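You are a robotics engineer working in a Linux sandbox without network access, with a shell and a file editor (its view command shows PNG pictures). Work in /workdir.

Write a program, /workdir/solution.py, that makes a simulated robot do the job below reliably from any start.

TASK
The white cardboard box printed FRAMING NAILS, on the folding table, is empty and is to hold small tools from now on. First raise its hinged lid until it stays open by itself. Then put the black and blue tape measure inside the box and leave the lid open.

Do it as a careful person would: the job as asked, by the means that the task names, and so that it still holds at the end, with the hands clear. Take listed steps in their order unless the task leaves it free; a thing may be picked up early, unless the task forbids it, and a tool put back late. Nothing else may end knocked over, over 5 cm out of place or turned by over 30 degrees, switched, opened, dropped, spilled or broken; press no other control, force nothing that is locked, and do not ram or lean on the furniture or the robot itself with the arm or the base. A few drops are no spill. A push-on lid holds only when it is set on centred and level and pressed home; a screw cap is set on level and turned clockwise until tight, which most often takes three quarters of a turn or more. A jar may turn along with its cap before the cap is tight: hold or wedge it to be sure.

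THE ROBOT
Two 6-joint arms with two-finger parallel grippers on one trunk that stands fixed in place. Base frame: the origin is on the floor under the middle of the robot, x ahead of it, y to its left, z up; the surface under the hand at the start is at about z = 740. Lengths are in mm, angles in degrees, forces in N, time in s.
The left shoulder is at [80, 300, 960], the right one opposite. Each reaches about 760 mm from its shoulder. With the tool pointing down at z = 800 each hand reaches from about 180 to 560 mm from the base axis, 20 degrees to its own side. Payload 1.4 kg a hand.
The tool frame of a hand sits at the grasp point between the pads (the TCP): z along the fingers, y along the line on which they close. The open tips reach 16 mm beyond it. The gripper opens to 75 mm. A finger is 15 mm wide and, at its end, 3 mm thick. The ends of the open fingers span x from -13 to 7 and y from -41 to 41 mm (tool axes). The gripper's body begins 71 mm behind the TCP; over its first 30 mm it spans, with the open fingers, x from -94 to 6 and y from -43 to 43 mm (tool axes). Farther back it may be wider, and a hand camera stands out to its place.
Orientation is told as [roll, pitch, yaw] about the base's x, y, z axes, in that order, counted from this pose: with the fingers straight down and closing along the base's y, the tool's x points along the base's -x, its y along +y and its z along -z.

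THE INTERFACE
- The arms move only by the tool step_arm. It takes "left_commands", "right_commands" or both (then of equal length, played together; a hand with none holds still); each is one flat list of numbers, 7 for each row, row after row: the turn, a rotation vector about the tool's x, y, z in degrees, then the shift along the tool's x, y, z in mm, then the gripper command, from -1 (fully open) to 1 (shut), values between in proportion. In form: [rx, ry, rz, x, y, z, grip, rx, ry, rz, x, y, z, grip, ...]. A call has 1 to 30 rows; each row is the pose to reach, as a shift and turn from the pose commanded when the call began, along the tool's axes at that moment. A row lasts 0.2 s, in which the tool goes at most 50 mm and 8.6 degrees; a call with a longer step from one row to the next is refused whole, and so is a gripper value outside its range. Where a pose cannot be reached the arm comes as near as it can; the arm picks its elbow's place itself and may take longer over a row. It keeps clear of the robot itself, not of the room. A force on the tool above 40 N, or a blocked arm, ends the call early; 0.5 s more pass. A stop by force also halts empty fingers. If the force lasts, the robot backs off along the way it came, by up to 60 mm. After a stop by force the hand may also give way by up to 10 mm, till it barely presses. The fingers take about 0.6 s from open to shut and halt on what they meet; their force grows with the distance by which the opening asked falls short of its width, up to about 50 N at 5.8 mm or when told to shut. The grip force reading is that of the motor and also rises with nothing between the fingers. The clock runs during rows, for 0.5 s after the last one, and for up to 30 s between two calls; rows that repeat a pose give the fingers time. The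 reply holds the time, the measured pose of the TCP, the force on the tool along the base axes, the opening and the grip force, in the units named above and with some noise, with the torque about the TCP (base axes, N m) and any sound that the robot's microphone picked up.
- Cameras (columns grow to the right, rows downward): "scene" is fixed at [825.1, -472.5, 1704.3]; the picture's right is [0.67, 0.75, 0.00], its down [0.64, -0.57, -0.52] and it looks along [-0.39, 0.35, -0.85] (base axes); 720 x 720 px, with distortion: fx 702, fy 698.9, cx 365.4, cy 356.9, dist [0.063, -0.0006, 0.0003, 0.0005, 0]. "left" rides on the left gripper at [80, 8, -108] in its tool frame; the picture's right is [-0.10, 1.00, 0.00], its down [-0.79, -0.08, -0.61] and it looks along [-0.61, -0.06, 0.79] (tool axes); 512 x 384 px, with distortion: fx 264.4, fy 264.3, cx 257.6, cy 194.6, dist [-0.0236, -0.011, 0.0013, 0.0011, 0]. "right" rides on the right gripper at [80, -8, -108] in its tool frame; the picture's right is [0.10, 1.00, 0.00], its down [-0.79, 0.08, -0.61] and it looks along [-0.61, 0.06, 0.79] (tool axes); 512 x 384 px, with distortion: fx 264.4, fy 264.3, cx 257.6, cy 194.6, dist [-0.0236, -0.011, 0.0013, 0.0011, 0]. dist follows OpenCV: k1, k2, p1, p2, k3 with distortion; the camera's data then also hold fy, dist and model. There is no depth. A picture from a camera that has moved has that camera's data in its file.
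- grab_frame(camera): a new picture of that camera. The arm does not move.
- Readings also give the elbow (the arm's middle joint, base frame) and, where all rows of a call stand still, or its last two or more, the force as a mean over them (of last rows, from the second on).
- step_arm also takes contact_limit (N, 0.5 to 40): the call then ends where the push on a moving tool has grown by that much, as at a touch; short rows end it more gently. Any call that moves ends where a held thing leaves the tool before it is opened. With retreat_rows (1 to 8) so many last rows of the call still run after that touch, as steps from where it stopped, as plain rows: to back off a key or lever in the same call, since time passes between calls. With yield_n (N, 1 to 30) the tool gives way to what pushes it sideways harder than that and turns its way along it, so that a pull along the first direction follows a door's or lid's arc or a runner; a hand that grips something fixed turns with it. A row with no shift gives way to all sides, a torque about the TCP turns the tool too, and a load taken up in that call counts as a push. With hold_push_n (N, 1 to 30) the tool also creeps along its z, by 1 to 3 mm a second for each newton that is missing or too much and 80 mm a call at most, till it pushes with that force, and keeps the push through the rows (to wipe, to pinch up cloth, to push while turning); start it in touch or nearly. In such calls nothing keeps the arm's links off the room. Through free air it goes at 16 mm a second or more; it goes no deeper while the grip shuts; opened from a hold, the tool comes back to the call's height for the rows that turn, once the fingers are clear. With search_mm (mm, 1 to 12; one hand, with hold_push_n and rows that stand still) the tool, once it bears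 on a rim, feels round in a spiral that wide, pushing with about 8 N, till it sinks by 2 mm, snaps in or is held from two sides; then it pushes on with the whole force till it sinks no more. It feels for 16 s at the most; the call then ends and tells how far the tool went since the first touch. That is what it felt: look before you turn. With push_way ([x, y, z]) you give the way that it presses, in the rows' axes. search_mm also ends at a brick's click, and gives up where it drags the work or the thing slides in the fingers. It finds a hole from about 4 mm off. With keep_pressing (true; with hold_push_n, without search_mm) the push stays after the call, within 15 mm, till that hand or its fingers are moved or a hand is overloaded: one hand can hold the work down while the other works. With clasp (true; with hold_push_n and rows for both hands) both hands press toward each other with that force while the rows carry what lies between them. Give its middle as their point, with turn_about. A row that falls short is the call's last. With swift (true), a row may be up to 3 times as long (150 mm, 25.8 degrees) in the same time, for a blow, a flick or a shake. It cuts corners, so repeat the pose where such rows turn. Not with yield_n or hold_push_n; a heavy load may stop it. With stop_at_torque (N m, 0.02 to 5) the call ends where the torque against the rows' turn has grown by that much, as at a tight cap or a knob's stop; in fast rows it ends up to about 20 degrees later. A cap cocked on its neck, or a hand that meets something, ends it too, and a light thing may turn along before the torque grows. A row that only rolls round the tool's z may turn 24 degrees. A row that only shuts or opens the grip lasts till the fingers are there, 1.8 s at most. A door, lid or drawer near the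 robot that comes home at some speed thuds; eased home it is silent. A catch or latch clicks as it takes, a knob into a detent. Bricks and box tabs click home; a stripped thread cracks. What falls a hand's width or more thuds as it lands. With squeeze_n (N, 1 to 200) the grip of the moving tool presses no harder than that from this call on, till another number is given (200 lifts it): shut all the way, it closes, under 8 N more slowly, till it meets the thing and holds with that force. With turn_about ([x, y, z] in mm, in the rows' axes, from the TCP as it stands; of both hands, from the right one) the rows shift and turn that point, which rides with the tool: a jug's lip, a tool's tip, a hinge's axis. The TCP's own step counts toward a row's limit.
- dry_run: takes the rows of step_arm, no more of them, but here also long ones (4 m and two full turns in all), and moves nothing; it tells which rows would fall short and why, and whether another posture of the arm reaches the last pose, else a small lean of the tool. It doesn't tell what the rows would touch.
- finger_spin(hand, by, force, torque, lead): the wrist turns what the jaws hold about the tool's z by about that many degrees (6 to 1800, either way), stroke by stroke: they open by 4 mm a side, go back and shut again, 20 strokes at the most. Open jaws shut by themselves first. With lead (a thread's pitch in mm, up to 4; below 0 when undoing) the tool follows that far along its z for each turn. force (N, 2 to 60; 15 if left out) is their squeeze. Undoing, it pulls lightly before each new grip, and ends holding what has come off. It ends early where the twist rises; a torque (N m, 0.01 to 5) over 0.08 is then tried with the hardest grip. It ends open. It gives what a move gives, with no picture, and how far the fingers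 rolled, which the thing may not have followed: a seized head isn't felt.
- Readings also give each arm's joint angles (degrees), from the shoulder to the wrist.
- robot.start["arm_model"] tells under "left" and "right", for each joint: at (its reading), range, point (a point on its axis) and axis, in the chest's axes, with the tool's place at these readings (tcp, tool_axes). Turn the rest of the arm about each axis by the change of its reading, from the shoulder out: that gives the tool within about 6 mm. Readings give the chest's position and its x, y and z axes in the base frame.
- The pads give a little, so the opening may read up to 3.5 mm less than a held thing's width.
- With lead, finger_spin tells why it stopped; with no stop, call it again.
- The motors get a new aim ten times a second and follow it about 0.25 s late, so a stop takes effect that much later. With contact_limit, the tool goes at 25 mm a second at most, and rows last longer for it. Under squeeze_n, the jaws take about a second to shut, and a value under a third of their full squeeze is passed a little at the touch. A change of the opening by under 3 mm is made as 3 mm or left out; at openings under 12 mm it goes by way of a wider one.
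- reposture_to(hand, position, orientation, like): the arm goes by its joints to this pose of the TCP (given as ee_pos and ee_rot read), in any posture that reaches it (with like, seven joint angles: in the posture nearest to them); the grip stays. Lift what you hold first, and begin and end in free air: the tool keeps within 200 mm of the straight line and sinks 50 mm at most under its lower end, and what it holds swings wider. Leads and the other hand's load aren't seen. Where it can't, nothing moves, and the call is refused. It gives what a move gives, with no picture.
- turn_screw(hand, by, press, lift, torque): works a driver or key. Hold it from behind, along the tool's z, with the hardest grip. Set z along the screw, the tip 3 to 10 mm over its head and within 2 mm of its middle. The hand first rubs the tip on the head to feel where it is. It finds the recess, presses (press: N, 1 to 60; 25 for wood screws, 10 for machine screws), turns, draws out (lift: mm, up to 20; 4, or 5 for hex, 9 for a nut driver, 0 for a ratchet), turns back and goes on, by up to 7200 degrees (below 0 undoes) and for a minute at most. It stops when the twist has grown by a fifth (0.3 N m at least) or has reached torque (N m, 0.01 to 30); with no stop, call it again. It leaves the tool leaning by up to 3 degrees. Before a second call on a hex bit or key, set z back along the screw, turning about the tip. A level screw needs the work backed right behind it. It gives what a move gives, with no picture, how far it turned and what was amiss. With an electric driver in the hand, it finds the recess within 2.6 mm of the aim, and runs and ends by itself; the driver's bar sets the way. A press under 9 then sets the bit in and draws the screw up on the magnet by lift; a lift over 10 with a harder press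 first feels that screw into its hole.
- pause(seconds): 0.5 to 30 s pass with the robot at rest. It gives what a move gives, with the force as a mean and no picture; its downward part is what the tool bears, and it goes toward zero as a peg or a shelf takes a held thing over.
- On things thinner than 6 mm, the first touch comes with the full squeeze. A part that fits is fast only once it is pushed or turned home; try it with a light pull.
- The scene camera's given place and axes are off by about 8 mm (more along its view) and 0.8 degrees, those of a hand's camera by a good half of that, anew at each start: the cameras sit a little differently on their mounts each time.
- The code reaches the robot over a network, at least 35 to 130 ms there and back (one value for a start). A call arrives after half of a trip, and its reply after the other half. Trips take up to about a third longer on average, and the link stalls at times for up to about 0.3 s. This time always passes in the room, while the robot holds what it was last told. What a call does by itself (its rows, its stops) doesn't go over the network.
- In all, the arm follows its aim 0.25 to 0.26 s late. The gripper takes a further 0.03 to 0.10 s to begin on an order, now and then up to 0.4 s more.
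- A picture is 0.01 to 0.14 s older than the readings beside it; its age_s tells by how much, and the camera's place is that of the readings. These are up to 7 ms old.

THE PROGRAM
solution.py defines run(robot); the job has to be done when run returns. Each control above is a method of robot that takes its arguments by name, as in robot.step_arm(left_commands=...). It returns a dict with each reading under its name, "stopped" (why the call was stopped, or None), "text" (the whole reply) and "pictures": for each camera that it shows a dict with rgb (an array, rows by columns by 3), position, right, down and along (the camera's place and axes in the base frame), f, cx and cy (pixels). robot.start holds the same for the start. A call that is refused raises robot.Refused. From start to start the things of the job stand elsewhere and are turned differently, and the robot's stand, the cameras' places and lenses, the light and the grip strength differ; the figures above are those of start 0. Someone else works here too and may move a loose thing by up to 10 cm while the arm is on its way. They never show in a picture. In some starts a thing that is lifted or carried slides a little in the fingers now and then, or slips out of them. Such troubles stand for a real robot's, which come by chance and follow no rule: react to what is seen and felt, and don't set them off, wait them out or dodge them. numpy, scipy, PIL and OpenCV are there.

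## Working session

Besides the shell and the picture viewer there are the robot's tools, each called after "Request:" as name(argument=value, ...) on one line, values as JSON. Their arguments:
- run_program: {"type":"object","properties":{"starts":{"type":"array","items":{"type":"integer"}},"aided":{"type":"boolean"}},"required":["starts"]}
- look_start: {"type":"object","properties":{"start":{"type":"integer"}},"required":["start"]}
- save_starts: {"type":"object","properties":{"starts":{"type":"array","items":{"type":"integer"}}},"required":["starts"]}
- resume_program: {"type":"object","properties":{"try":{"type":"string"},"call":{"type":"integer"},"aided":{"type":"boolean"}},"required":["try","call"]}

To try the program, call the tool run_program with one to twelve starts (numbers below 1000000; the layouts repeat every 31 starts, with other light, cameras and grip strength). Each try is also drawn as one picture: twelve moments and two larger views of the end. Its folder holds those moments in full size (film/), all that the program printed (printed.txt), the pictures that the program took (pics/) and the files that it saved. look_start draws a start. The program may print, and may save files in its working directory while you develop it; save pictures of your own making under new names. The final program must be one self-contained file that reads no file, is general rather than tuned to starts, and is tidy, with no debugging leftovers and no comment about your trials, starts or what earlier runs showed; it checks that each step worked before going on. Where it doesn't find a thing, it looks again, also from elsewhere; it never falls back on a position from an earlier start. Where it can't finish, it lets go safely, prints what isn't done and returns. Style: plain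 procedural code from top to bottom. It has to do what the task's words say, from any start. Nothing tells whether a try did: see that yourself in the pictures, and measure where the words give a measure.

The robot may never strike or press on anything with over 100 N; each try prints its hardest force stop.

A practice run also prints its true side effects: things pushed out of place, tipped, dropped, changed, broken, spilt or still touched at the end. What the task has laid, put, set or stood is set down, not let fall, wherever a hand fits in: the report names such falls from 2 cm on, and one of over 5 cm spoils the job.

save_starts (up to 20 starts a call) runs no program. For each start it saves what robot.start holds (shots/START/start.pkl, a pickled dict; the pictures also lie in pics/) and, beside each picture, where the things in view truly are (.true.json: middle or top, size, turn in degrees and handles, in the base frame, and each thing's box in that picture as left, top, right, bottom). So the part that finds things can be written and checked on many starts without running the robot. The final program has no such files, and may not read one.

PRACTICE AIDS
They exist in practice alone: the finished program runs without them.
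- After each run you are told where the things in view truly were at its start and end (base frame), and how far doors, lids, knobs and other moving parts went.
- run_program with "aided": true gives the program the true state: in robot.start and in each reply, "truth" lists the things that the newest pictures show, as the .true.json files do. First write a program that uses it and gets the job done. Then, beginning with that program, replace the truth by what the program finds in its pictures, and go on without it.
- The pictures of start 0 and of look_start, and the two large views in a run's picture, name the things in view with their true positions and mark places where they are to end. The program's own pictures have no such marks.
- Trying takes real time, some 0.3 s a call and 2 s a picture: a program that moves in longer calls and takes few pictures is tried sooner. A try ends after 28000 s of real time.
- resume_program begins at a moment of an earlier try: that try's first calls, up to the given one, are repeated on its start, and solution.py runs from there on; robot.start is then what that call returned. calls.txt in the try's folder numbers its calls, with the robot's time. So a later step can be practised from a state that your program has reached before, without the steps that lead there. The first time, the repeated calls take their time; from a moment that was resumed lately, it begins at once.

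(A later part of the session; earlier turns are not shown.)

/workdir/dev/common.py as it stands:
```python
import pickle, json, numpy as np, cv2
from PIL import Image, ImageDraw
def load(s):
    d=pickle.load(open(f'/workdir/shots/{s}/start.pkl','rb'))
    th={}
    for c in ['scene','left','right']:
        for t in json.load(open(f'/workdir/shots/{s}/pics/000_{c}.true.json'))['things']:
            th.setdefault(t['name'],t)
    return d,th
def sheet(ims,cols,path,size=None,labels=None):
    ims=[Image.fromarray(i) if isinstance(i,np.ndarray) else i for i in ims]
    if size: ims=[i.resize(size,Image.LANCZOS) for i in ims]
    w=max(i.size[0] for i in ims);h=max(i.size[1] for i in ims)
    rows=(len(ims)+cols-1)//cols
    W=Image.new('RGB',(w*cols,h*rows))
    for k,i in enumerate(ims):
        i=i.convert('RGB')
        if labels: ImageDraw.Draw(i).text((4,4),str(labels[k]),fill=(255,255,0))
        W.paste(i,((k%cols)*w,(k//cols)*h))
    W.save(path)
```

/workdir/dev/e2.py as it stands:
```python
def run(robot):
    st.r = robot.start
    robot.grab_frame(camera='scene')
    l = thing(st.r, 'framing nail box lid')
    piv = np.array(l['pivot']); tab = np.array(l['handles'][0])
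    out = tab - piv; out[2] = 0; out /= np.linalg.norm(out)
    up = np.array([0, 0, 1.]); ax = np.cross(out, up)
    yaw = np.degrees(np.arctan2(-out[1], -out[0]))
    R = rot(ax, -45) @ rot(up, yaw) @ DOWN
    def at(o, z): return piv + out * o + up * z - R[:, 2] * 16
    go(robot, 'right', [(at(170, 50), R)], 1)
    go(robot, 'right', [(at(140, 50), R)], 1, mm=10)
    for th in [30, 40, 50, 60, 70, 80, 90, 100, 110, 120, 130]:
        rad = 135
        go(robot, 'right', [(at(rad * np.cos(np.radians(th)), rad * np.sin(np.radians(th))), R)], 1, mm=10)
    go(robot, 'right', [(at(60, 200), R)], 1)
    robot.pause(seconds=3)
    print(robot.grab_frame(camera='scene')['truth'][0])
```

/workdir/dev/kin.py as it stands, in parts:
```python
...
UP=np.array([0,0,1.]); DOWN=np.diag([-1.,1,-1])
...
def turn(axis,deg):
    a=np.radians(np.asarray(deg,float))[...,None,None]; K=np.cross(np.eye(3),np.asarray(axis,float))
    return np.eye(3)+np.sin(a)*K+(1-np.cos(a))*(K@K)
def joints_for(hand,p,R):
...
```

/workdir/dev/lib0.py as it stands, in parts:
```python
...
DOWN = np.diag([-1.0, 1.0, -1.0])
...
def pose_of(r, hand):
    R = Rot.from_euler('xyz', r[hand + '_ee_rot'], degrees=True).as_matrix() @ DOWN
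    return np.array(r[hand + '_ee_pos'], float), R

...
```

```bash
cd /workdir/dev; cat > feas.py <<'E'
from common import *
from kin import *
import sys
zs=np.arange(16,-59,-2.)
xm=np.interp(-zs,[-16,-10,0,27,40,45],[-9,-13,-22,-43,-65,-90]); hy=np.interp(-zs,[-16,-5,19,40,50],[3,8,16,25,30])
FING=np.array([[x,y,z] for z,a,b in zip(zs,xm,hy) for x,y in [(6,b),(6,-b),(6,0),(a,b*.6),(a,-b*.6),((a+6)/2,b),((a+6)/2,-b)]])-[0,0,16]
cands=[];par=[]
for az in range(-90,91,10):
  for tilt in range(30,81,10):
    for roll in range(-180,180,10):
        cands.append(turn(UP,-90+az)@turn([0,1,0],-tilt)@DOWN@turn(UP,roll)); par.append((az,tilt,roll))
cands=np.array(cands);par=np.array(par)
def depth(P,rho,s=0):
    x=P[...,0]+s;y=P[...,1]+np.asarray(rho)[...,None]
    inside=((abs(x)<25)&(y<176))|((abs(x)<117.5)&(y<160))
    return np.where(inside,P[...,2],-99).max(-1)
P=FING@np.swapaxes(cands,1,2)
low=np.where(P[...,2]<45,P[...,1],99).min(-1)
rho=162-low
d=depth(P,rho)
sl=np.hypot((depth(P,rho)-depth(P,rho+8))/8,(depth(P,rho,6)-depth(P,rho,-6))/12)
ok=(d<45)&(rho<171)&(sl<float(sys.argv[1]))&(depth(P,rho+10)>-50)
print(ok.sum(),len(ok))
cands,par,rho,d,sl=[a[ok] for a in (cands,par,rho,d,sl)]
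ths=np.arange(0,121,10.)
tips=[]
for t in ths:
    Lr=turn([1,0,0],t); P=FING@np.swapaxes(Lr.T@cands,1,2)
    r=rho+(140-rho)*np.clip((t-30)/40,0,1)
    n=depth(P,r); tips.append(np.stack([0*r,r,-n],-1)@Lr.T)
tips=np.stack(tips,1)
for s in [0,6,8,9,10,11,18,23,26]:
    _,th=load(s); l=th['framing nail box lid']; piv=np.array(l['pivot']); out=np.array(l['handles'][0])-piv; out[2]=0; out/=np.linalg.norm(out)
    B=np.stack([np.cross(out,UP),out,UP],1)
    txt=f'{s} tab {l["handles"][0][:2]} az {np.degrees(np.arctan2(out[1],out[0])):.0f}'
    for hand in ['right','left']:
        R=(B@cands)[:,None].repeat(len(ths),1); p=tips@B.T+piv-16*R[...,2]
        q,m=joints_for(hand,p,R); m0=m[:,0]; m=m.min(1)
        k=np.argmax(np.minimum(m,15)-10*sl);k0=np.argmax(np.minimum(m0,15)-10*sl)
        txt+=f'\n     {hand} n0={(m0>8).sum()} {par[k0]} m={m0[k0]:.0f} sl={sl[k0]:.2f} |  n={(m>8).sum()} {par[k]} m={m[k]:.0f} sl={sl[k]:.2f}'
    print(txt)
E
python3 feas.py 2.0
```

```text
1490 4104
0 tab [608.0, -325.0] az -66
     right n0=147 [-50  70 170] m=17 sl=0.26 |  n=96 [-70  80  70] m=24 sl=0.28
     left n0=0 [-90  80  90] m=-139 sl=0.59 |  n=0 [-90  80  90] m=-139 sl=0.59
6 tab [606.0, -214.0] az -41
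     right n0=74 [-80  80  70] m=21 sl=0.30 |  n=53 [-80  80  70] m=21 sl=0.30
     left n0=0 [ 90  60 -90] m=-142 sl=1.27 |  n=0 [ 90  60 -90] m=-144 sl=1.27
8 tab [585.0, -134.0] az 90
     right n0=191 [ 70  80 -70] m=34 sl=0.28 |  n=129 [ 70  80 -70] m=34 sl=0.28
     left n0=270 [ 70  80 -70] m=36 sl=0.28 |  n=0 [ 40  80 140] m=-25 sl=0.74
9 tab [583.0, -254.0] az 62
     right n0=145 [  60   60 -170] m=23 sl=0.25 |  n=92 [ 70  80 -70] m=18 sl=0.28
     left n0=5 [ 80  80 -70] m=10 sl=0.30 |  n=0 [  60   80 -150] m=-36 sl=0.49
10 tab [595.0, -197.0] az -58
     right n0=188 [-70  80  70] m=30 sl=0.28 |  n=127 [-70  80  70] m=30 sl=0.28
     left n0=0 [-90  80  90] m=-103 sl=0.59 |  n=0 [-90  80  90] m=-103 sl=0.59
11 tab [588.0, -131.0] az 52
     right n0=5 [ 90  80 -90] m=16 sl=0.59 |  n=5 [ 90  80 -90] m=16 sl=0.59
     left n0=88 [ 70  80 -70] m=32 sl=0.28 |  n=68 [ 70  80 -70] m=29 sl=0.28
18 tab [463.0, -55.0] az 24
     right n0=0 [-90  60  90] m=-5 sl=1.27 |  n=0 [-90  60  90] m=-16 sl=1.27
     left n0=185 [  50   70 -170] m=19 sl=0.26 |  n=122 [ 70  80 -70] m=25 sl=0.28
23 tab [638.0, -56.0] az 52
     right n0=0 [ 90  80 -90] m=-9 sl=0.59 |  n=0 [ 90  80 -90] m=-9 sl=0.59
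     left n0=69 [ 70  80 -70] m=25 sl=0.28 |  n=60 [ 70  80 -70] m=25 sl=0.28
26 tab [504.0, -144.0] az 34
     right n0=1 [ 90  60 -90] m=12 sl=1.27 |  n=1 [ 90  60 -90] m=10 sl=1.27
     left n0=116 [ 70  80 -70] m=43 sl=0.28 |  n=95 [ 70  80 -70] m=43 sl=0.28
```

```bash
cd /workdir/dev; cat > z.py <<'E'
from common import *
ims=[];lab=[]
for s in range(31):
    d,th=load(s)
    for c in ['left','right']:
        for t in json.load(open(f'../shots/{s}/pics/000_{c}.true.json'))['things']:
            if t['name']=='tape measure':
                b=t['box']
                if b[0]>0 and b[1]>0 and b[2]<512 and b[3]<300:
                    cx,cy=(b[0]+b[2])//2,(b[1]+b[3])//2
                    ims.append(Image.fromarray(d['pictures'][c]['rgb']).crop((cx-60,cy-60,cx+60,cy+60))); lab.append(f"{s} {c} {t['yaw']}")
ims=ims[:16];lab=lab[:16]
for s in [0,2,5,6,8,10,12,14,16,19,21,22,23,25,27,29]:
    d,th=load(s); b=th['tape measure']['box'];cx,cy=(b[0]+b[2])//2,(b[1]+b[3])//2
    ims.append(Image.fromarray(d['pictures']['scene']['rgb']).crop((cx-50,cy-50,cx+50,cy+50))); lab.append(f"{s} scene {th['tape measure']['yaw']}")
sheet(ims,8,'z.png',(240,240),lab)
E
python3 z.py
```

```text
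Traceback (most recent call last):
  File "/workdir/dev/z.py", line 8, in <module>
    b=t['box']
      ~^^^^^^^
KeyError: 'box'
```

View /workdir/dev/z.png

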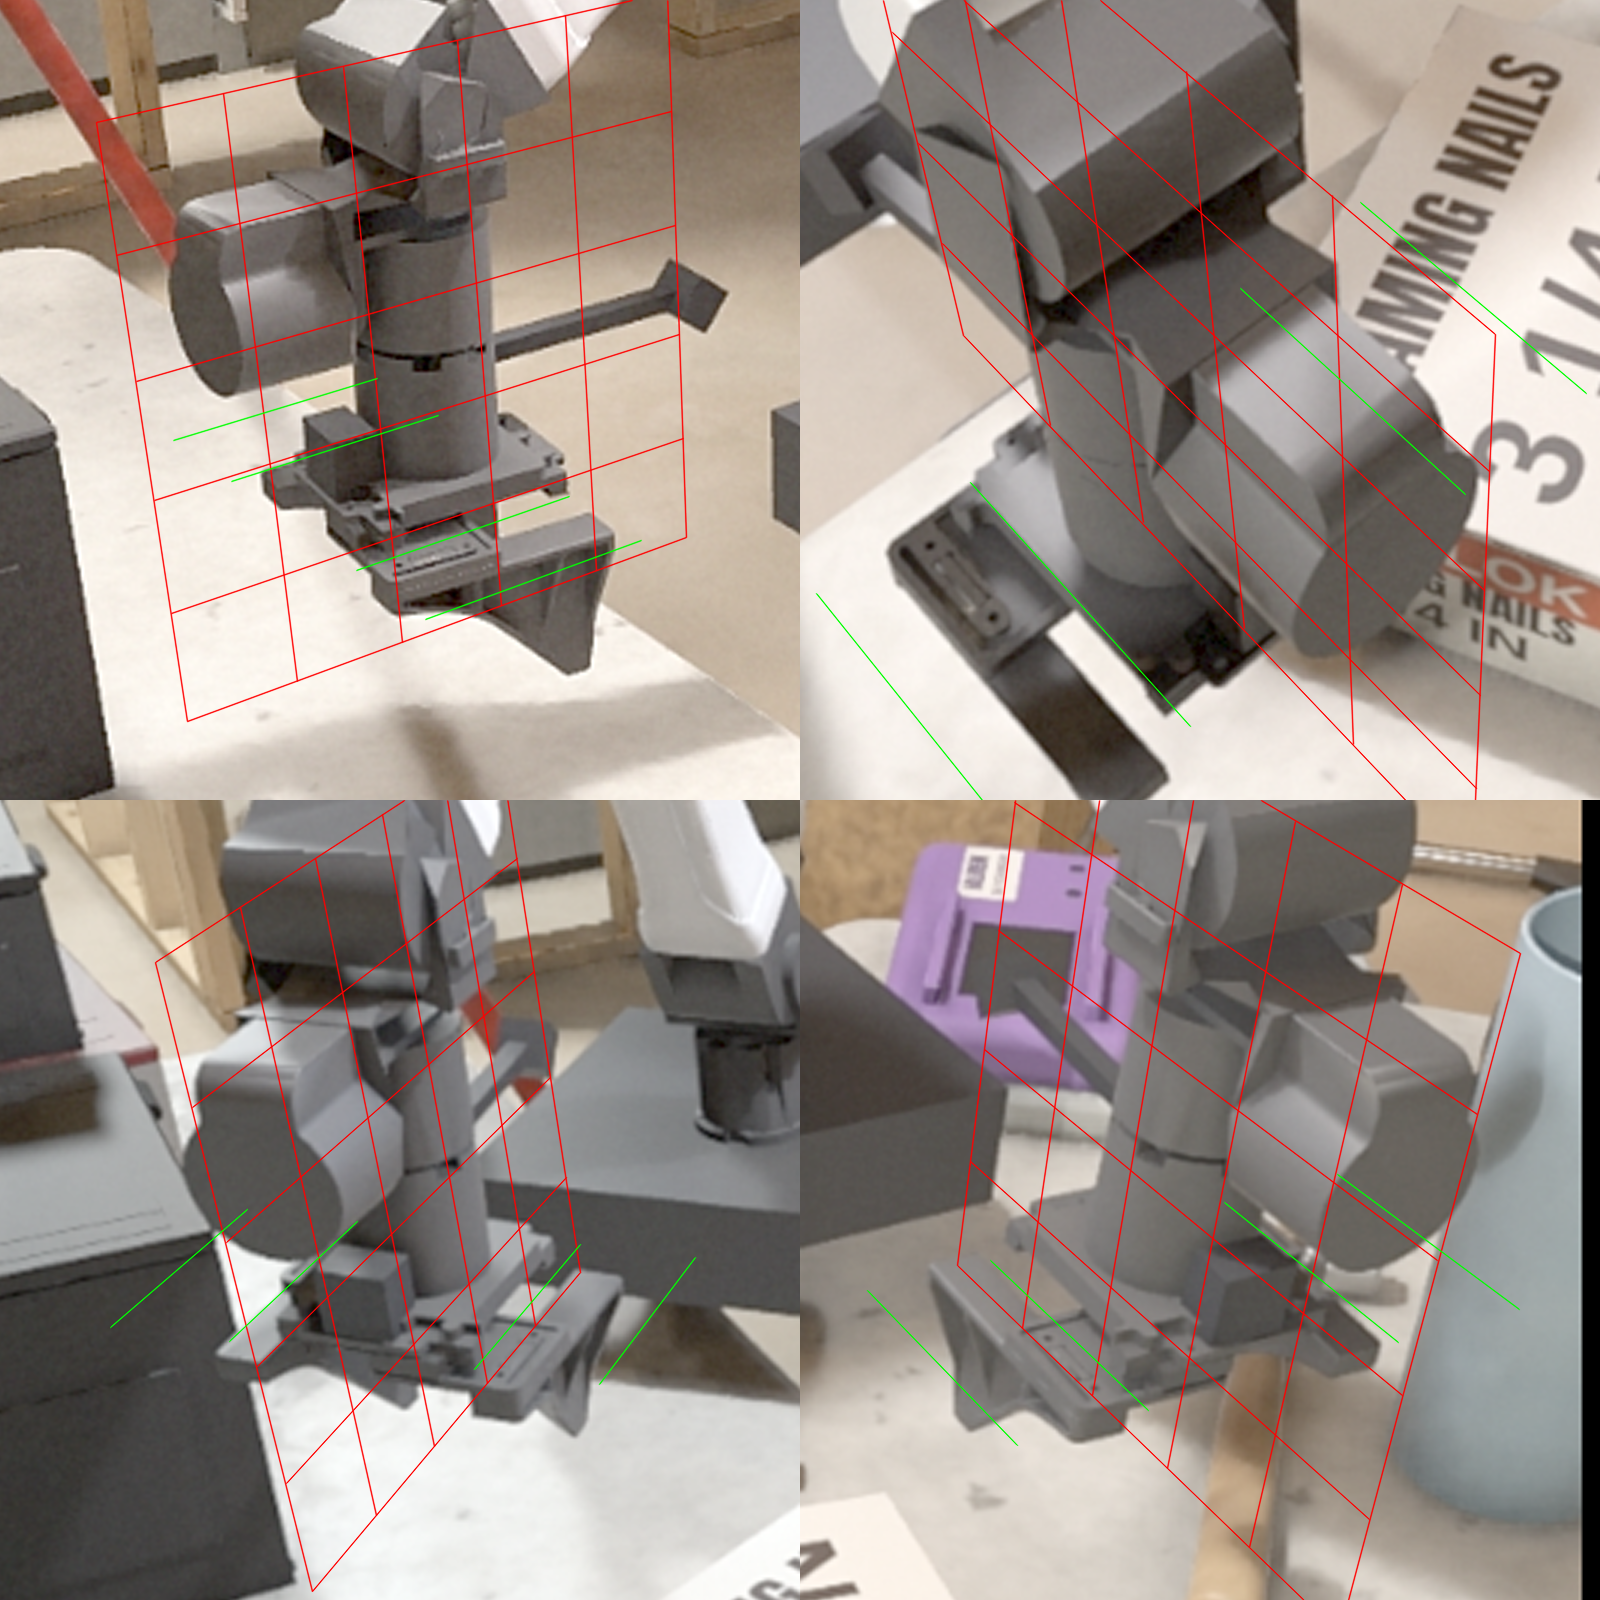

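```bash
cd /workdir/dev; sed -i "s/if t\['name'\]=='tape measure':/if t['name']=='tape measure' and 'box' in t:/" z.py; rm z.png; python3 z.py
```

```text
(no output)
```

View /workdir/dev/z.png

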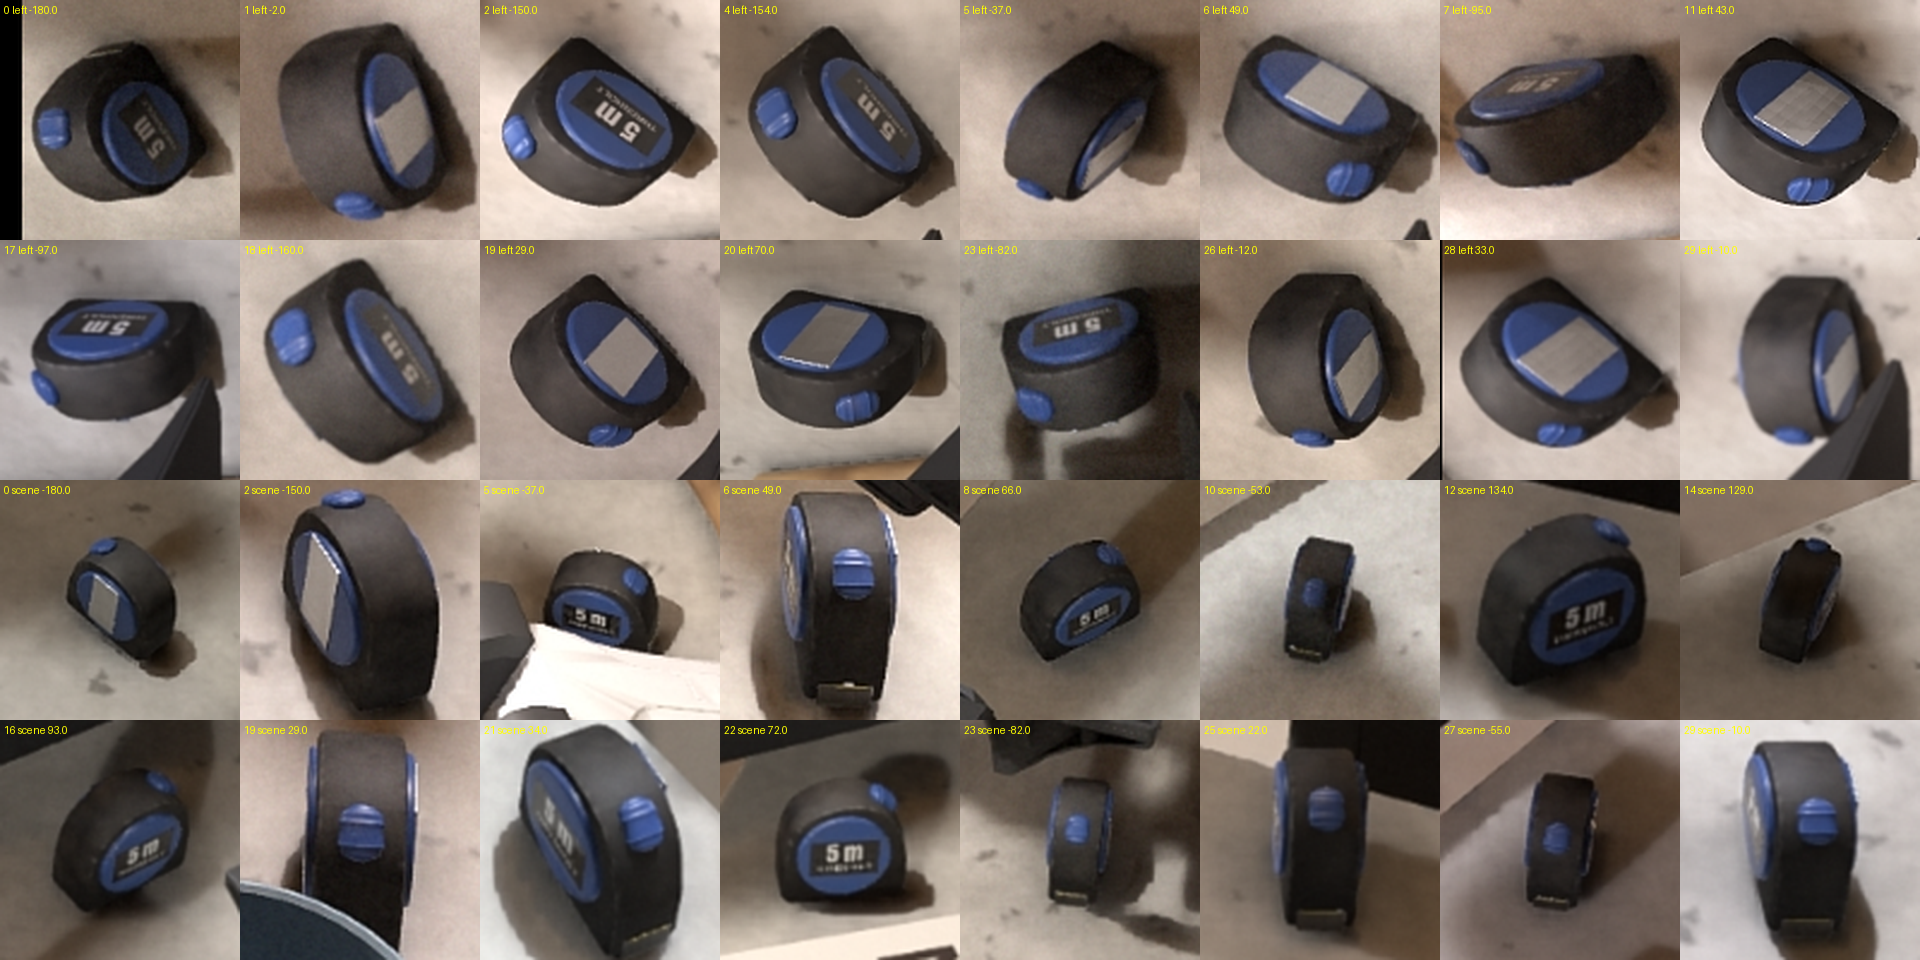

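```bash
cd /workdir/dev; cat > mktpl.py <<'E'
from common import *
from kin import *
def cam(pic):
    K=np.array([[pic['f'],0,pic['cx']],[0,pic['fy'],pic['cy']],[0,0,1]]);C=np.array([pic['right'],pic['down'],pic['along']]).T
    return K,C
def proj(pic,P):
    K,C=cam(pic); X=(P-pic['position'])@C; x=X[...,0]/X[...,2]; y=X[...,1]/X[...,2]; r=x*x+y*y; k1,k2,p1,p2,k3=pic['dist']
    g=1+k1*r+k2*r*r
    return np.stack([(x*g+2*p1*x*y+p2*(r+2*x*x))*K[0,0]+K[0,2],(y*g+p1*(r+2*y*y)+2*p2*x*y)*K[1,1]+K[1,2]],-1).astype(np.float32)
def ink(rgb):
    g=rgb.astype(np.float32)[...,0]
    bg=cv2.morphologyEx(g,cv2.MORPH_CLOSE,cv2.getStructuringElement(cv2.MORPH_ELLIPSE,(31,31)))
    return 1-g/(bg+1)
X,Y=np.meshgrid(np.arange(-150,150.1,.5),np.arange(120,-120.1,-.5))
rect={}
for s in range(31):
    d,th=load(s); l=th['framing nail box lid']; piv=np.array(l['pivot']); ax=-np.array(l['axis']);
    out=np.array(l['handles'][0])-piv; out[2]=0; out/=np.linalg.norm(out); ex=np.cross(-out,UP)
    c=piv+80*out; c[2]=827
    P=c+X[...,None]*ex-Y[...,None]*out
    m=proj(d['pictures']['scene'],P)
    rect[s]=cv2.remap(d['pictures']['scene']['rgb'],m[...,0],m[...,1],cv2.INTER_CUBIC)
good=[2,4,9,10,13,14,16,19,21,22,23,24,25,28,1,7,6]
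ref=ink(rect[22]); al=[]; Hs=[]
mask=np.zeros(X.shape,np.uint8); mask[110:370,70:530]=1
for s in good:
    I=ink(rect[s]); r=cv2.matchTemplate(I,ref[120:360,90:510],cv2.TM_CCOEFF_NORMED); _,v,_,loc=cv2.minMaxLoc(r)
    H=np.array([[1,0,loc[0]-90],[0,1,loc[1]-120],[0,0,1]],np.float32)
    T=np.array([[1,0,90],[0,1,120],[0,0,1]],np.float32)
    cc,H2=cv2.findTransformECC(ref[120:360,90:510],I,H@T,cv2.MOTION_HOMOGRAPHY,(3,100,1e-6),None,5)
    H=H2@np.linalg.inv(T); Hs.append(H/H[2,2])
    al.append(cv2.warpPerspective(rect[s],H,X.shape[::-1],flags=cv2.INTER_CUBIC|cv2.WARP_INVERSE_MAP))
    q=H@[300,240,1]; print(s,round(v,2),round(cc,3),(q[:2]/q[2]-[300,240]).round(1)/2)
med=np.median(al,0).astype(np.uint8)
edge=np.mean([np.hypot(*np.gradient(np.log(a.astype(float).mean(-1)+10))) for a in al],0)
pickle.dump((al,med,edge),open('tpl_raw.pkl','wb'))
sheet([med,np.clip(edge*3000,0,255).astype(np.uint8)],2,'z.png')
for nm,pr in [('x@mid',edge[200:300].mean(0)),('y@left',edge[:,100:220].mean(1)),('y@right',edge[:,380:500].mean(1)),('y@tab',edge[:,270:330].mean(1)),('x@top',edge[85:110].mean(0)),('x@bot',edge[360:385].mean(0)),('xtab',edge[400:420].mean(0))]:
    from scipy.signal import find_peaks
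    pk=find_peaks(pr,prominence=0.01)[0]; print(nm,[(int(p),round(pr[p],3)) for p in pk if p<100 or p>(500 if nm[0]=='x' else 370) or nm=='xtab'])
E
python3 mktpl.py
```

```text
2 0.86 0.976 [-26.55   7.5 ]
4 0.92 0.99 [ 2.5 12.2]
9 0.93 0.987 [-17.25 -11.75]
10 0.87 0.992 [-20.5  -6.3]
13 0.88 0.983 [-15.35  -6.5 ]
14 0.93 0.987 [-6.05 12.9 ]
16 0.95 0.993 [-17.75  -1.6 ]
19 0.95 0.986 [-5.9  18.95]
21 0.88 0.994 [-17.65   8.55]
22 1.0 1.0 [0. 0.]
23 0.89 0.995 [-6.4  14.75]
24 0.97 0.985 [-5.4  13.05]
25 0.89 0.994 [-17.1  16.2]
28 0.75 0.995 [-19.25  13.55]
1 0.9 0.991 [-14.4   6.4]
7 0.74 0.992 [-27.   16.7]
6 0.87 0.985 [-20.85  -4.9 ]
x@mid [(10, np.float64(0.173)), (23, np.float64(0.101)), (30, np.float64(0.17)), (35, np.float64(0.103)), (39, np.float64(0.161)), (47, np.float64(0.147)), (65, np.float64(0.055)), (73, np.float64(0.052)), (88, np.float64(0.068)), (94, np.float64(0.186)), (513, np.float64(0.171)), (526, np.float64(0.173)), (572, np.float64(0.16)), (578, np.float64(0.067)), (587, np.float64(0.074)), (598, np.float64(0.082))]
y@left [(3, np.float64(0.094)), (11, np.float64(0.086)), (16, np.float64(0.071)), (20, np.float64(0.073)), (24, np.float64(0.098)), (35, np.float64(0.039)), (48, np.float64(0.04)), (55, np.float64(0.038)), (70, np.float64(0.16)), (392, np.float64(0.083)), (441, np.float64(0.11)), (451, np.float64(0.121)), (455, np.float64(0.159)), (459, np.float64(0.099)), (466, np.float64(0.079)), (470, np.float64(0.119))]
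y@right [(2, np.float64(0.136)), (8, np.float64(0.077)), (20, np.float64(0.2)), (45, np.float64(0.049)), (59, np.float64(0.074)), (67, np.float64(0.148)), (390, np.float64(0.087)), (430, np.float64(0.032)), (440, np.float64(0.117)), (446, np.float64(0.11)), (452, np.float64(0.165)), (463, np.float64(0.066)), (468, np.float64(0.113))]
y@tab [(3, np.float64(0.129)), (8, np.float64(0.133)), (12, np.float64(0.121)), (20, np.float64(0.137)), (22, np.float64(0.13)), (29, np.float64(0.073)), (47, np.float64(0.086)), (61, np.float64(0.087)), (68, np.float64(0.147)), (392, np.float64(0.052)), (419, np.float64(0.092)), (432, np.float64(0.043)), (440, np.float64(0.111)), (448, np.float64(0.141)), (452, np.float64(0.172)), (455, np.float64(0.16)), (458, np.float64(0.07)), (464, np.float64(0.082)), (469, np.float64(0.134))]
x@top [(7, np.float64(0.136)), (10, np.float64(0.091)), (22, np.float64(0.063)), (27, np.float64(0.188)), (31, np.float64(0.113)), (35, np.float64(0.258)), (45, np.float64(0.158)), (71, np.float64(0.045)), (86, np.float64(0.077)), (94, np.float64(0.186)), (571, np.float64(0.127)), (584, np.float64(0.047)), (589, np.float64(0.06)), (597, np.float64(0.066))]
x@bot [(10, np.float64(0.179)), (13, np.float64(0.064)), (24, np.float64(0.095)), (32, np.float64(0.291)), (41, np.float64(0.201)), (48, np.float64(0.105)), (67, np.float64(0.029)), (89, np.float64(0.05)), (96, np.float64(0.114)), (573, np.float64(0.161)), (588, np.float64(0.057)), (598, np.float64(0.063))]
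xtab [(10, np.float64(0.182)), (14, np.float64(0.081)), (25, np.float64(0.089)), (32, np.float64(0.288)), (42, np.float64(0.187)), (49, np.float64(0.087)), (51, np.float64(0.076)), (57, np.float64(0.029)), (113, np.float64(0.028)), (284, np.float64(0.12)), (385, np.float64(0.144)), (408, np.float64(0.032)), (535, np.float64(0.034)), (568, np.float64(0.028)), (588, np.float64(0.034)), (598, np.float64(0.068))]
```

View /workdir/dev/z.png

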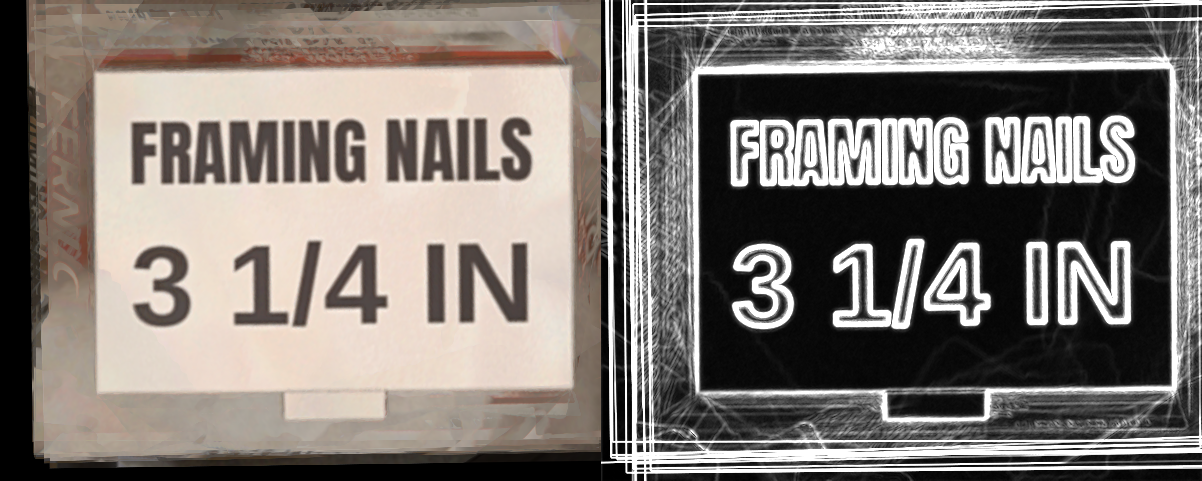

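```bash
cd /workdir/dev; cat >> mktpl.py <<'E'
print('----')
def sub(pr,c):
    w=pr[c-4:c+5]-pr[c-4:c+5].min(); w=w**2; return (w*np.arange(c-4,c+5)).sum()/w.sum()
def line(vertical,c,rng):
    pts=[(t,sub(edge[t-8:t+8].mean(0) if vertical else edge[:,t-8:t+8].mean(1),c)) for t in rng]
    return np.polyfit(*np.array(pts).T,1)
l=line(1,95,range(90,380,16)); r=line(1,572,range(90,380,16)); t=line(0,69,range(115,560,16)); b=line(0,391,list(range(115,270,16))+list(range(410,560,16)))
def cross(v,h):
    y=(h[0]*v[1]+h[1])/(1-h[0]*v[0]); return [v[0]*y+v[1],y]
cs=np.array([cross(l,t),cross(r,t),cross(r,b),cross(l,b),[284,419.5],[385,418.7]])
M=np.mean([cv2.perspectiveTransform(cs[None],H)[0] for H in Hs],0); print((M-[300,240])/2)
Hm=cv2.getPerspectiveTransform(cs[:4].astype(np.float32),np.float32([[0,0],[235,0],[235,160],[0,160]]))
print(cv2.perspectiveTransform(cs[None],Hm)[0])
inkm=np.median([ink(a) for a in al],0)
k=4
S=np.array([[k,0,-.5],[0,k,-.5],[0,0,1.]])
big=cv2.warpPerspective(inkm,S@Hm,(235*k,160*k),flags=cv2.INTER_CUBIC)
lev=np.percentile(big[big>0.3],70); print(lev)
one=cv2.resize((big>lev/2).astype(np.float32),(235,160),interpolation=cv2.INTER_AREA)
one[:8]=0;one[-8:]=0;one[:,:8]=0;one[:,-8:]=0
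np.save('lid.npy',one)
bits=one>0.5
ys,xs=np.nonzero(bits); print(ys.min(),ys.max(),xs.min(),xs.max())
import zlib,base64
print(len(base64.b64encode(zlib.compress(np.packbits(bits).tobytes(),9))),len(base64.b64encode(zlib.compress(np.packbits(bits.T).tobytes(),9))))
E
python3 mktpl.py | sed -n '/----/,$p'
```

```text
----
[[-115.07159681  -80.09594929]
 [ 120.99793429  -78.57731819]
 [ 120.45302989   82.72218195]
 [-115.83137804   81.55650233]
 [ -22.64575453   96.08852346]
 [  27.28377977   96.42296552]]
[[ 3.56672966e-07 -5.37086036e-07]
 [ 2.35000013e+02 -1.66834003e-06]
 [ 2.34999994e+02  1.59999993e+02]
 [-1.65851178e-06  1.60000006e+02]
 [ 9.26146163e+01  1.73925729e+02]
 [ 1.42269284e+02  1.74019436e+02]]
0.67914206
25 127 18 214
1476 888
```

```bash
cd /workdir/dev; mkdir -p src; python3 - <<'E'
import numpy as np, zlib, base64, cv2, textwrap
one=np.load('lid.npy'); one=cv2.resize(one,(235,161),interpolation=cv2.INTER_LINEAR)
bits=(one>0.5)[::1,::-1]   # column index grows with the box's x
b=base64.b64encode(zlib.compress(np.packbits(bits.T).tobytes(),9)).decode()
open('print_b64.txt','w').write('\n'.join("    '%s'"%l for l in textwrap.wrap(b,92)))
E
cat > src/a_head.py <<E
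"""Open the FRAMING NAILS box by the tab of its lid and set the tape measure down inside it.

Lengths are in mm and angles in degrees. A pose is a position and a matrix whose columns are its axes.
"""
import base64
import itertools
import zlib

import cv2
import numpy as np
from scipy.ndimage import map_coordinates
from scipy.optimize import least_squares, minimize
from scipy.spatial.transform import Rotation

X, Y, Z = np.eye(3)
HANDS = ('right', 'left')
TABLE = 740.0

# The box. Its frame sits in the middle of the hinge: x along it, y toward the tab, z up.
BOX_HALF_LENGTH, BOX_DEPTH, BOX_HEIGHT, BOX_FLOOR = 117.5, 161.0, 85.0, 3.0
TAB_HALF_WIDTH, TAB_END = 25.0, 175.0
LID_THICKNESS = 2.0
LID_AIM, LID_OPEN_ENOUGH, LID_STOP = 119.0, 104.0, 125.0
# The lettering on the lid, one bit for each square millimetre.
LETTERING_BITS = (
$(cat print_b64.txt))
LETTERING = np.unpackbits(np.frombuffer(zlib.decompress(base64.b64decode(LETTERING_BITS)), np.uint8))
LETTERING = cv2.GaussianBlur(LETTERING[:235 * 161].reshape(235, 161).T.astype(np.float32), (0, 0), 0.9)


def turn(axis, degrees):
    """Rotation matrices about a unit axis, one for each angle."""
    angle = np.radians(np.asarray(degrees, float))[..., None, None]
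    cross = np.cross(np.eye(3), axis)
    return np.eye(3) + np.sin(angle) * cross + (1 - np.cos(angle)) * (cross @ cross)


def inverse(axes):
    return np.swapaxes(axes, -1, -2)


def angle_between(a, b):
    return np.degrees(np.arccos(np.clip(((a * b).sum((-1, -2)) - 1) / 2, -1, 1)))


def grid(*ranges):
    return np.array(list(itertools.product(*ranges)), float)


def box_axes(box):
    return turn(Z, box['yaw'])


def lid_axes(box):
    return turn(Z, box['yaw']) @ turn(X, box['lid'])


def box_middle(box):
    return box['at'] + box_axes(box) @ [0, BOX_DEPTH / 2, 0]

E
cat > src/b_vis.py <<'E'

# ---------------------------------------------------------------- pictures

def camera_axes(picture):
    return np.array([picture['right'], picture['down'], picture['along']], float).T


def project(picture, points):
    """Pixels of base-frame points; points behind the camera land far outside the picture."""
    local = (points - picture['position']) @ camera_axes(picture)
    depth = np.maximum(local[..., 2], 1e-3)
    x, y = local[..., 0] / depth, local[..., 1] / depth
    k1, k2, p1, p2, k3 = picture.get('dist', np.zeros(5))
    r2 = np.minimum(x * x + y * y, 2.0)
    gain = 1 + r2 * (k1 + r2 * (k2 + r2 * k3))
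    u = (x * gain + np.clip(2 * p1 * x * y + p2 * (r2 + 2 * x * x), -1, 1)) * picture['f']
    v = (y * gain + np.clip(2 * p2 * x * y + p1 * (r2 + 2 * y * y), -1, 1)) * picture.get('fy', picture['f'])
    return np.clip(np.stack([u + picture['cx'], v + picture['cy']], -1), -9000, 9000)


def point_at_height(picture, pixels, height):
    """Where the lines of sight through the pixels meet a level plane."""
    lens = np.array([[picture['f'], 0, picture['cx']], [0, picture.get('fy', picture['f']), picture['cy']], [0, 0, 1]])
    flat = cv2.undistortPoints(np.reshape(pixels, (-1, 1, 2)).astype(float), lens,
                               np.asarray(picture.get('dist', np.zeros(5)), float))[:, 0]
    rays = np.c_[flat, np.ones(len(flat))] @ camera_axes(picture).T
    reach = (height - picture['position'][2]) / np.minimum(rays[:, 2:], -1e-3)
    return (picture['position'] + rays * reach).reshape(np.shape(pixels)[:-1] + (3,))


def in_picture(picture, pixels, margin=0):
    rows, columns = picture['rgb'].shape[:2]
    return ((pixels >= margin) & (pixels <= [columns - 1 - margin, rows - 1 - margin])).all(-1)


def sample(image, pixels):
    return map_coordinates(image, [pixels[..., 1], pixels[..., 0]], order=1, mode='constant')


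def ink_on_plane(picture, origin, axes, xs, ys):
    """The picture laid flat on a plane, as how much darker each spot is than the paper round it."""
    x, y = np.meshgrid(xs, ys)
    pixels = project(picture, origin + x[..., None] * axes[:, 0] + y[..., None] * axes[:, 1]).astype(np.float32)
    flat = cv2.remap(picture['rgb'][..., 0].astype(np.float32), pixels, None, cv2.INTER_LINEAR)
    size = 2 * int(7 / (xs[1] - xs[0])) + 1
    paper = cv2.morphologyEx(flat, cv2.MORPH_CLOSE, cv2.getStructuringElement(cv2.MORPH_ELLIPSE, (size, size)))
    return (paper - flat) / (paper + 8)


# ---------------------------------------------------------------- the lid's lettering

def search_lettering(picture, near, span, yaws, lid=0.0):
    """The box whose lid, raised by the given angle, matches the picture best within span of a point."""
    small = cv2.resize(LETTERING[:160, :234], None, fx=0.5, fy=0.5, interpolation=cv2.INTER_AREA)
    steps = np.arange(-span - 120, span + 121, 2.0)
    ink = ink_on_plane(picture, [near[0], near[1], TABLE + BOX_HEIGHT + LID_THICKNESS], np.eye(3), steps, steps)
    ink = cv2.GaussianBlur(ink, (0, 0), 1.0)
    best = (-1, None)
    for yaw in yaws:
        warp = cv2.getRotationMatrix2D((58.5, 40.0), -yaw, 1) + [[0, 0, 1.5], [0, 0, 20]]
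        pattern = cv2.GaussianBlur(cv2.warpAffine(small, warp, (121, 121)), (0, 0), 1.0)
        _, score, _, (column, row) = cv2.minMaxLoc(cv2.matchTemplate(ink, pattern, cv2.TM_CCOEFF_NORMED))
        if score > best[0]:
            middle = np.array([near[0] + steps[column + 60], near[1] + steps[row + 60], TABLE + BOX_HEIGHT])
            best = (score, {'at': middle - turn(Z, yaw) @ [0, BOX_DEPTH / 2, 0], 'yaw': float(yaw), 'lid': 0.0})
    return best[1]


def lettering_marks():
    """Spots of the lettering (column, row) that have edges both ways, so that they can be found again."""
    strength = cv2.cornerMinEigenVal(LETTERING, 19)
    marks = [(c, r) for c in range(27, 210, 10) for r in (28, 40, 53, 92, 108, 124)]
    return np.array([m for m in marks if strength[m[1], m[0]] > 0.12 * strength.max()])


MARKS = lettering_marks()
MARK_POINTS = np.c_[MARKS + 0.5 - [BOX_HALF_LENGTH, 0], np.full(len(MARKS), LID_THICKNESS)]


def match_marks(picture, origin, axes, span, half):
    """The marks that are found within span of where the lid's pose puts them, and their pixels."""
    pad = span + half
    xs, ys = np.arange(-pad, 235 + pad) + 0.5 - BOX_HALF_LENGTH, np.arange(-pad, 161 + pad) + 0.5
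    ink = ink_on_plane(picture, origin + axes[:, 2] * LID_THICKNESS, axes, xs, ys)
    found, seen = [], []
    for point, (column, row) in zip(MARK_POINTS, MARKS):
        window = ink[row:row + 2 * pad + 1, column:column + 2 * pad + 1]
        patch = LETTERING[row - half:row + half + 1, column - half:column + half + 1]
        scores = cv2.matchTemplate(window, patch, cv2.TM_CCOEFF_NORMED)
        _, score, _, (u, v) = cv2.minMaxLoc(scores)
        if score > 0.6 and 0 < u < 2 * span and 0 < v < 2 * span:
            peak = [(a - c) / (2 * (a + c - 2 * score) - 1e-6)
                    for a, c in (scores[v, [u - 1, u + 1]], scores[[v - 1, v + 1], u])]
            found.append(point)
            seen.append(point + [u - span + peak[0], v - span + peak[1], 0])
    return np.reshape(found, (-1, 3)), project(picture, origin + np.reshape(seen, (-1, 3)) @ axes.T)


def fit_lettering(picture, origin, axes, span=45):
    """The pose of the lid as this camera sees it, from a rough one, and how many marks agree with it."""
    start_origin, start_axes, eye = origin, axes, np.asarray(picture['position'])

    def moved(change):
        swing = Rotation.from_rotvec(change[:3], degrees=True).as_matrix()
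        return eye + swing @ (start_origin - eye) + change[3:], swing @ start_axes

    def misses(change):
        at, turned = moved(change)
        return project(picture, at + points @ turned.T) - pixels

    change = np.zeros(6)
    for reach, half in ((span, 20), (14, 16), (6, 12), (4, 12)):
        points, pixels = match_marks(picture, origin, axes, reach, half)
        if len(points) < 5:
            return origin, axes, 0
        if reach > 10:
            flat = points[:, :2].astype(np.float32)
            bare = (point_on_lid(picture, pixels, origin, axes)).astype(np.float32)
            agree = cv2.estimateAffine2D(flat, bare, ransacReprojThreshold=3.0)[1][:, 0] > 0
            if agree.sum() < 5:
                return origin, axes, 0
            points, pixels = points[agree], pixels[agree]
        change = least_squares(lambda c: np.r_[misses(c).ravel(), c[:3] / 8, c[3:] / 60], change, loss='soft_l1').x
        origin, axes = moved(change)
    return origin, axes, int((np.linalg.norm(misses(change), axis=1) < 1.2).sum())


def point_on_lid(picture, pixels, origin, axes):
    """Lid coordinates of pixels."""
    local = dict(picture, position=(picture['position'] - origin) @ axes,
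                 **{name: np.asarray(picture[name]) @ axes for name in ('right', 'down', 'along')})
    return point_at_height(local, pixels, LID_THICKNESS)[..., :2]

E
cat > t1.py <<'E'
from common import *
import time
exec(open('src/a_head.py').read()+open('src/b_vis.py').read())
from lib0 import pose_of
print(len(MARKS))
def truebox(th):
    l=th['framing nail box lid']; piv=np.array(l['pivot']); out=np.array(l['handles'][0])-piv
    return {'at':piv,'yaw':np.degrees(np.arctan2(-out[0],out[1])),'lid':0}
for s in range(31):
    d,th=load(s); tb=truebox(th); pic=d['pictures']['scene']; t=time.time()
    b=search_lettering(pic,[480,0],450,np.arange(0,360,5)); t1=time.time()-t
    o,A,n=fit_lettering(pic,b['at'],lid_axes(b),15)
    mid=point_at_height(pic,project(pic,o+A@[0,80.5,2]),827); yaw=np.degrees(np.arctan2(A[1,0],A[0,0]))
    txt=f"{s} {t1:.1f} n={n} e={(mid-box_middle(tb))[:2].round()} {(yaw-tb['yaw']+180)%360-180:.1f}"
    for h in HANDS:
        o,A,n=fit_lettering(d['pictures'][h],b['at'],lid_axes(b))
        if n>=8:
            p,R=pose_of(d,h); B=box_axes(tb); pt=tb['at']+B@A.T@(p-o); Rt=B@A.T@R
            txt+=f" | {h} n={n} dp={(pt-p).round(1)} dr={Rotation.from_matrix(Rt@R.T).as_rotvec(degrees=True).round(1)}"
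    print(txt)
E
python3 t1.py
```

```text
84
0 0.5 n=84 e=[-10.  11.] 0.1 | right n=37 dp=[-2.1  3.9  8.3] dr=[-0.4  3.5 -0.9]
1 0.5 n=84 e=[ 0. -2.] -0.1 | right n=25 dp=[ 0.8 -4.3 -4.7] dr=[-1.2 -0.4  2. ]
2 0.4 n=0 e=[348. 164.] -98.9
3 0.4 n=0 e=[353. 640.] -117.9
4 0.4 n=84 e=[  5. -20.] -0.1 | right n=29 dp=[ 2.7 -6.8 -1.7] dr=[-1.  -1.3 -0.8]
5 0.4 n=0 e=[ 530. -200.] 159.3
6 0.4 n=0 e=[235. 468.] 145.7
7 0.4 n=0 e=[ 336. -207.] -4.1
8 0.5 n=82 e=[-4. -1.] -0.4 | right n=33 dp=[4.5 1.2 1.4] dr=[-0.8  5.4  2.7]
9 0.4 n=84 e=[ -7. -16.] -0.1 | right n=56 dp=[ 5.5 -0.2 -0. ] dr=[1.  1.  1.1]
10 0.4 n=0 e=[ 353. -280.] 153.1
11 0.4 n=0 e=[379. 487.] -42.0
12 0.4 n=0 e=[349. 400.] 166.6
13 0.4 n=0 e=[ 270. -309.] 176.6
14 0.4 n=84 e=[  6. -11.] 0.0 | right n=35 dp=[  1.9   4.9 -11.8] dr=[ 1.1 -1.3 -1.5]
15 0.4 n=0 e=[-345.  695.] 7.0
16 0.4 n=0 e=[-452. -555.] -14.9
17 0.4 n=0 e=[347. 632.] -148.7
18 0.4 n=0 e=[ 291. -354.] 66.5
19 0.4 n=0 e=[ 310. -270.] -157.6
20 0.4 n=0 e=[ 335. -245.] -180.0
21 0.4 n=84 e=[2. 2.] -0.2 | right n=41 dp=[ 3.7 -0.7 -3.2] dr=[-1.9  0.8  0.1]
22 0.4 n=0 e=[ 294. -470.] 8.2
23 0.4 n=0 e=[ 327. -325.] 38.0
24 0.4 n=0 e=[210. 556.] -41.4
25 0.4 n=0 e=[277. 369.] -134.8
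26 0.4 n=0 e=[ 359. -256.] 56.4
27 0.4 n=0 e=[ 395. -235.] -25.5
28 0.4 n=0 e=[ 336. -294.] 25.4
29 0.4 n=0 e=[ 340. -150.] -87.3
30 0.4 n=0 e=[ 341. -274.] 7.0
```

```bash
cd /workdir/dev; python3 - <<'E'
s=open('src/b_vis.py').read()
s=s.replace('''# ---------------------------------------------------------------- the lid's lettering
''','''def correlate(image, pattern):
    """Normalised correlation at every shift, which blank parts of the image cannot win."""
    pattern = pattern - pattern.mean()
    flat = np.full_like(pattern, 1 / pattern.size)
    spread = cv2.matchTemplate(image * image, flat, cv2.TM_CCORR) - cv2.matchTemplate(image, flat, cv2.TM_CCORR) ** 2
    return cv2.matchTemplate(image, pattern, cv2.TM_CCORR) / (pattern.size * pattern.std() * np.sqrt(spread + 0.002))


# ---------------------------------------------------------------- the lid's lettering
''')
s=s.replace("cv2.matchTemplate(ink, pattern, cv2.TM_CCOEFF_NORMED)","correlate(ink, pattern)").replace("cv2.matchTemplate(window, patch, cv2.TM_CCOEFF_NORMED)","correlate(window, patch)")
open('src/b_vis.py','w').write(s)
E
python3 t1.py
```

```text
84
0 0.9 n=84 e=[-10.  11.] 0.1 | right n=35 dp=[-1.7  3.6  7.3] dr=[-0.3  3.3 -0.9]
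1 0.9 n=84 e=[ 0. -2.] -0.1 | right n=25 dp=[ 0.1 -4.4 -4.1] dr=[-1.2 -0.4  2. ] | left n=8 dp=[-16.6  16.   10. ] dr=[-0.   1.9 -2.6]
2 0.9 n=84 e=[-3. 10.] -0.2 | right n=61 dp=[ 2.1 -2.5  0.1] dr=[ 0.7 -2.9 -3.6]
3 0.9 n=84 e=[-11.  -1.] -0.5 | right n=46 dp=[ 1.  -2.6 -5.4] dr=[-1.  -4.1 -0.7]
4 0.9 n=84 e=[  5. -20.] -0.1 | right n=28 dp=[ 2.9 -6.9 -2.3] dr=[-0.7 -1.4 -0.8]
5 0.8 n=48 e=[-10.  -0.] -0.5 | right n=58 dp=[ 2.5  1.7 -4. ] dr=[ 1.5 -1.  -2.7]
6 0.9 n=84 e=[-11.   4.] -0.9 | right n=26 dp=[ -5.7 -12.   38.6] dr=[-6.6 -0.9 -3.5]
7 0.9 n=84 e=[10. 12.] -0.9 | right n=46 dp=[3.3 4.8 0.1] dr=[-1.2  2.1 -0. ]
8 0.9 n=82 e=[-4. -1.] -0.4 | right n=12 dp=[ 57.8  10.  -22.4] dr=[-2.6 -5.4 -0.5]
9 0.9 n=84 e=[ -7. -16.] -0.1 | right n=54 dp=[ 4.9 -0.6  0. ] dr=[1.  1.  1.1]
10 0.9 n=84 e=[-9.  8.] -0.9 | right n=45 dp=[ 0.4 -1.   4.6] dr=[-0.3 -0.1  1.1] | left n=9 dp=[-4.7  1.   3. ] dr=[-0.3  2.9 -1.2]
11 0.9 n=73 e=[-1. -6.] 0.0 | right n=47 dp=[ 3.3  3.3 -6.9] dr=[0.3 1.  4. ]
12 0.9 n=84 e=[-6. -8.] 0.2 | right n=54 dp=[-3.9 -2.8  1.7] dr=[-0.3  1.9  3.3]
13 0.9 n=84 e=[ 1. 13.] 0.5 | right n=43 dp=[ 5.9 -5.  -3.2] dr=[ 1.7  4.3 -3.5]
14 0.9 n=84 e=[  6. -11.] 0.0 | right n=35 dp=[  1.9   4.9 -11.8] dr=[ 1.1 -1.3 -1.5]
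15 0.9 n=62 e=[-13. -14.] 1.0 | right n=64 dp=[-1.9  0.7  1.1] dr=[-0.6  2.8 -2.9]
16 0.9 n=84 e=[ 3. -7.] 0.3 | left n=33 dp=[ 6.   6.1 -9.8] dr=[ 3.2 -0.2 -1.8]
17 0.9 n=72 e=[  0. -10.] 0.4 | right n=43 dp=[ 4.4 -2.4  2.1] dr=[ 0.5 -1.9  1.5]
18 0.9 n=73 e=[ -2. -14.] 0.5 | right n=29 dp=[ 1.2 -1.6  2.1] dr=[ 0.9 -0.6 -0.2]
19 0.9 n=84 e=[  5. -16.] 0.1 | right n=37 dp=[-1.9 -3.3  1. ] dr=[-0.7 -0.8 -0.9]
20 0.9 n=70 e=[-6.  1.] 0.1 | right n=32 dp=[ 0.6 -1.7  1.4] dr=[-0.3  0.5 -1.9]
21 0.9 n=84 e=[2. 2.] -0.2 | right n=40 dp=[ 3.6 -0.6 -3.2] dr=[-1.9  0.8  0.1]
22 0.9 n=84 e=[-17.  -3.] 0.8 | left n=49 dp=[-3.6  1.6  6.1] dr=[-0.4  2.3 -0.8]
23 0.9 n=84 e=[-2. 14.] -0.7 | right n=29 dp=[-1.6 -3.8  5.6] dr=[-0.4  2.9 -5.1]
24 0.8 n=84 e=[-13.  -2.] 0.3 | right n=21 dp=[-4.2  4.2  4.8] dr=[0.7 2.2 1.1]
25 0.8 n=84 e=[ -3. -10.] -0.4 | right n=37 dp=[ 7.3 -1.1 -6.4] dr=[ 0.5  1.7 -0.9]
26 0.9 n=83 e=[9. 9.] 0.6 | right n=65 dp=[ 1.   2.4 -5.6] dr=[-0.5 -1.4  1.1]
27 1.0 n=50 e=[7. 3.] -0.3 | right n=41 dp=[ 9.1 -0.8 -9.1] dr=[ 1.2 -2.3 -1. ]
28 0.9 n=84 e=[2. 8.] -0.7 | right n=52 dp=[-0.8 -0.2 -3.2] dr=[ 1.3 -1.   0.8]
29 0.9 n=82 e=[0. 7.] 0.6 | right n=64 dp=[ 3.   1.4 -1.7] dr=[ 1.9 -0.2 -0.8]
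30 0.8 n=76 e=[7. 1.] 0.1 | right n=36 dp=[-3.1 -5.5 -4.5] dr=[-0.3 -0.5 -1.2]
```

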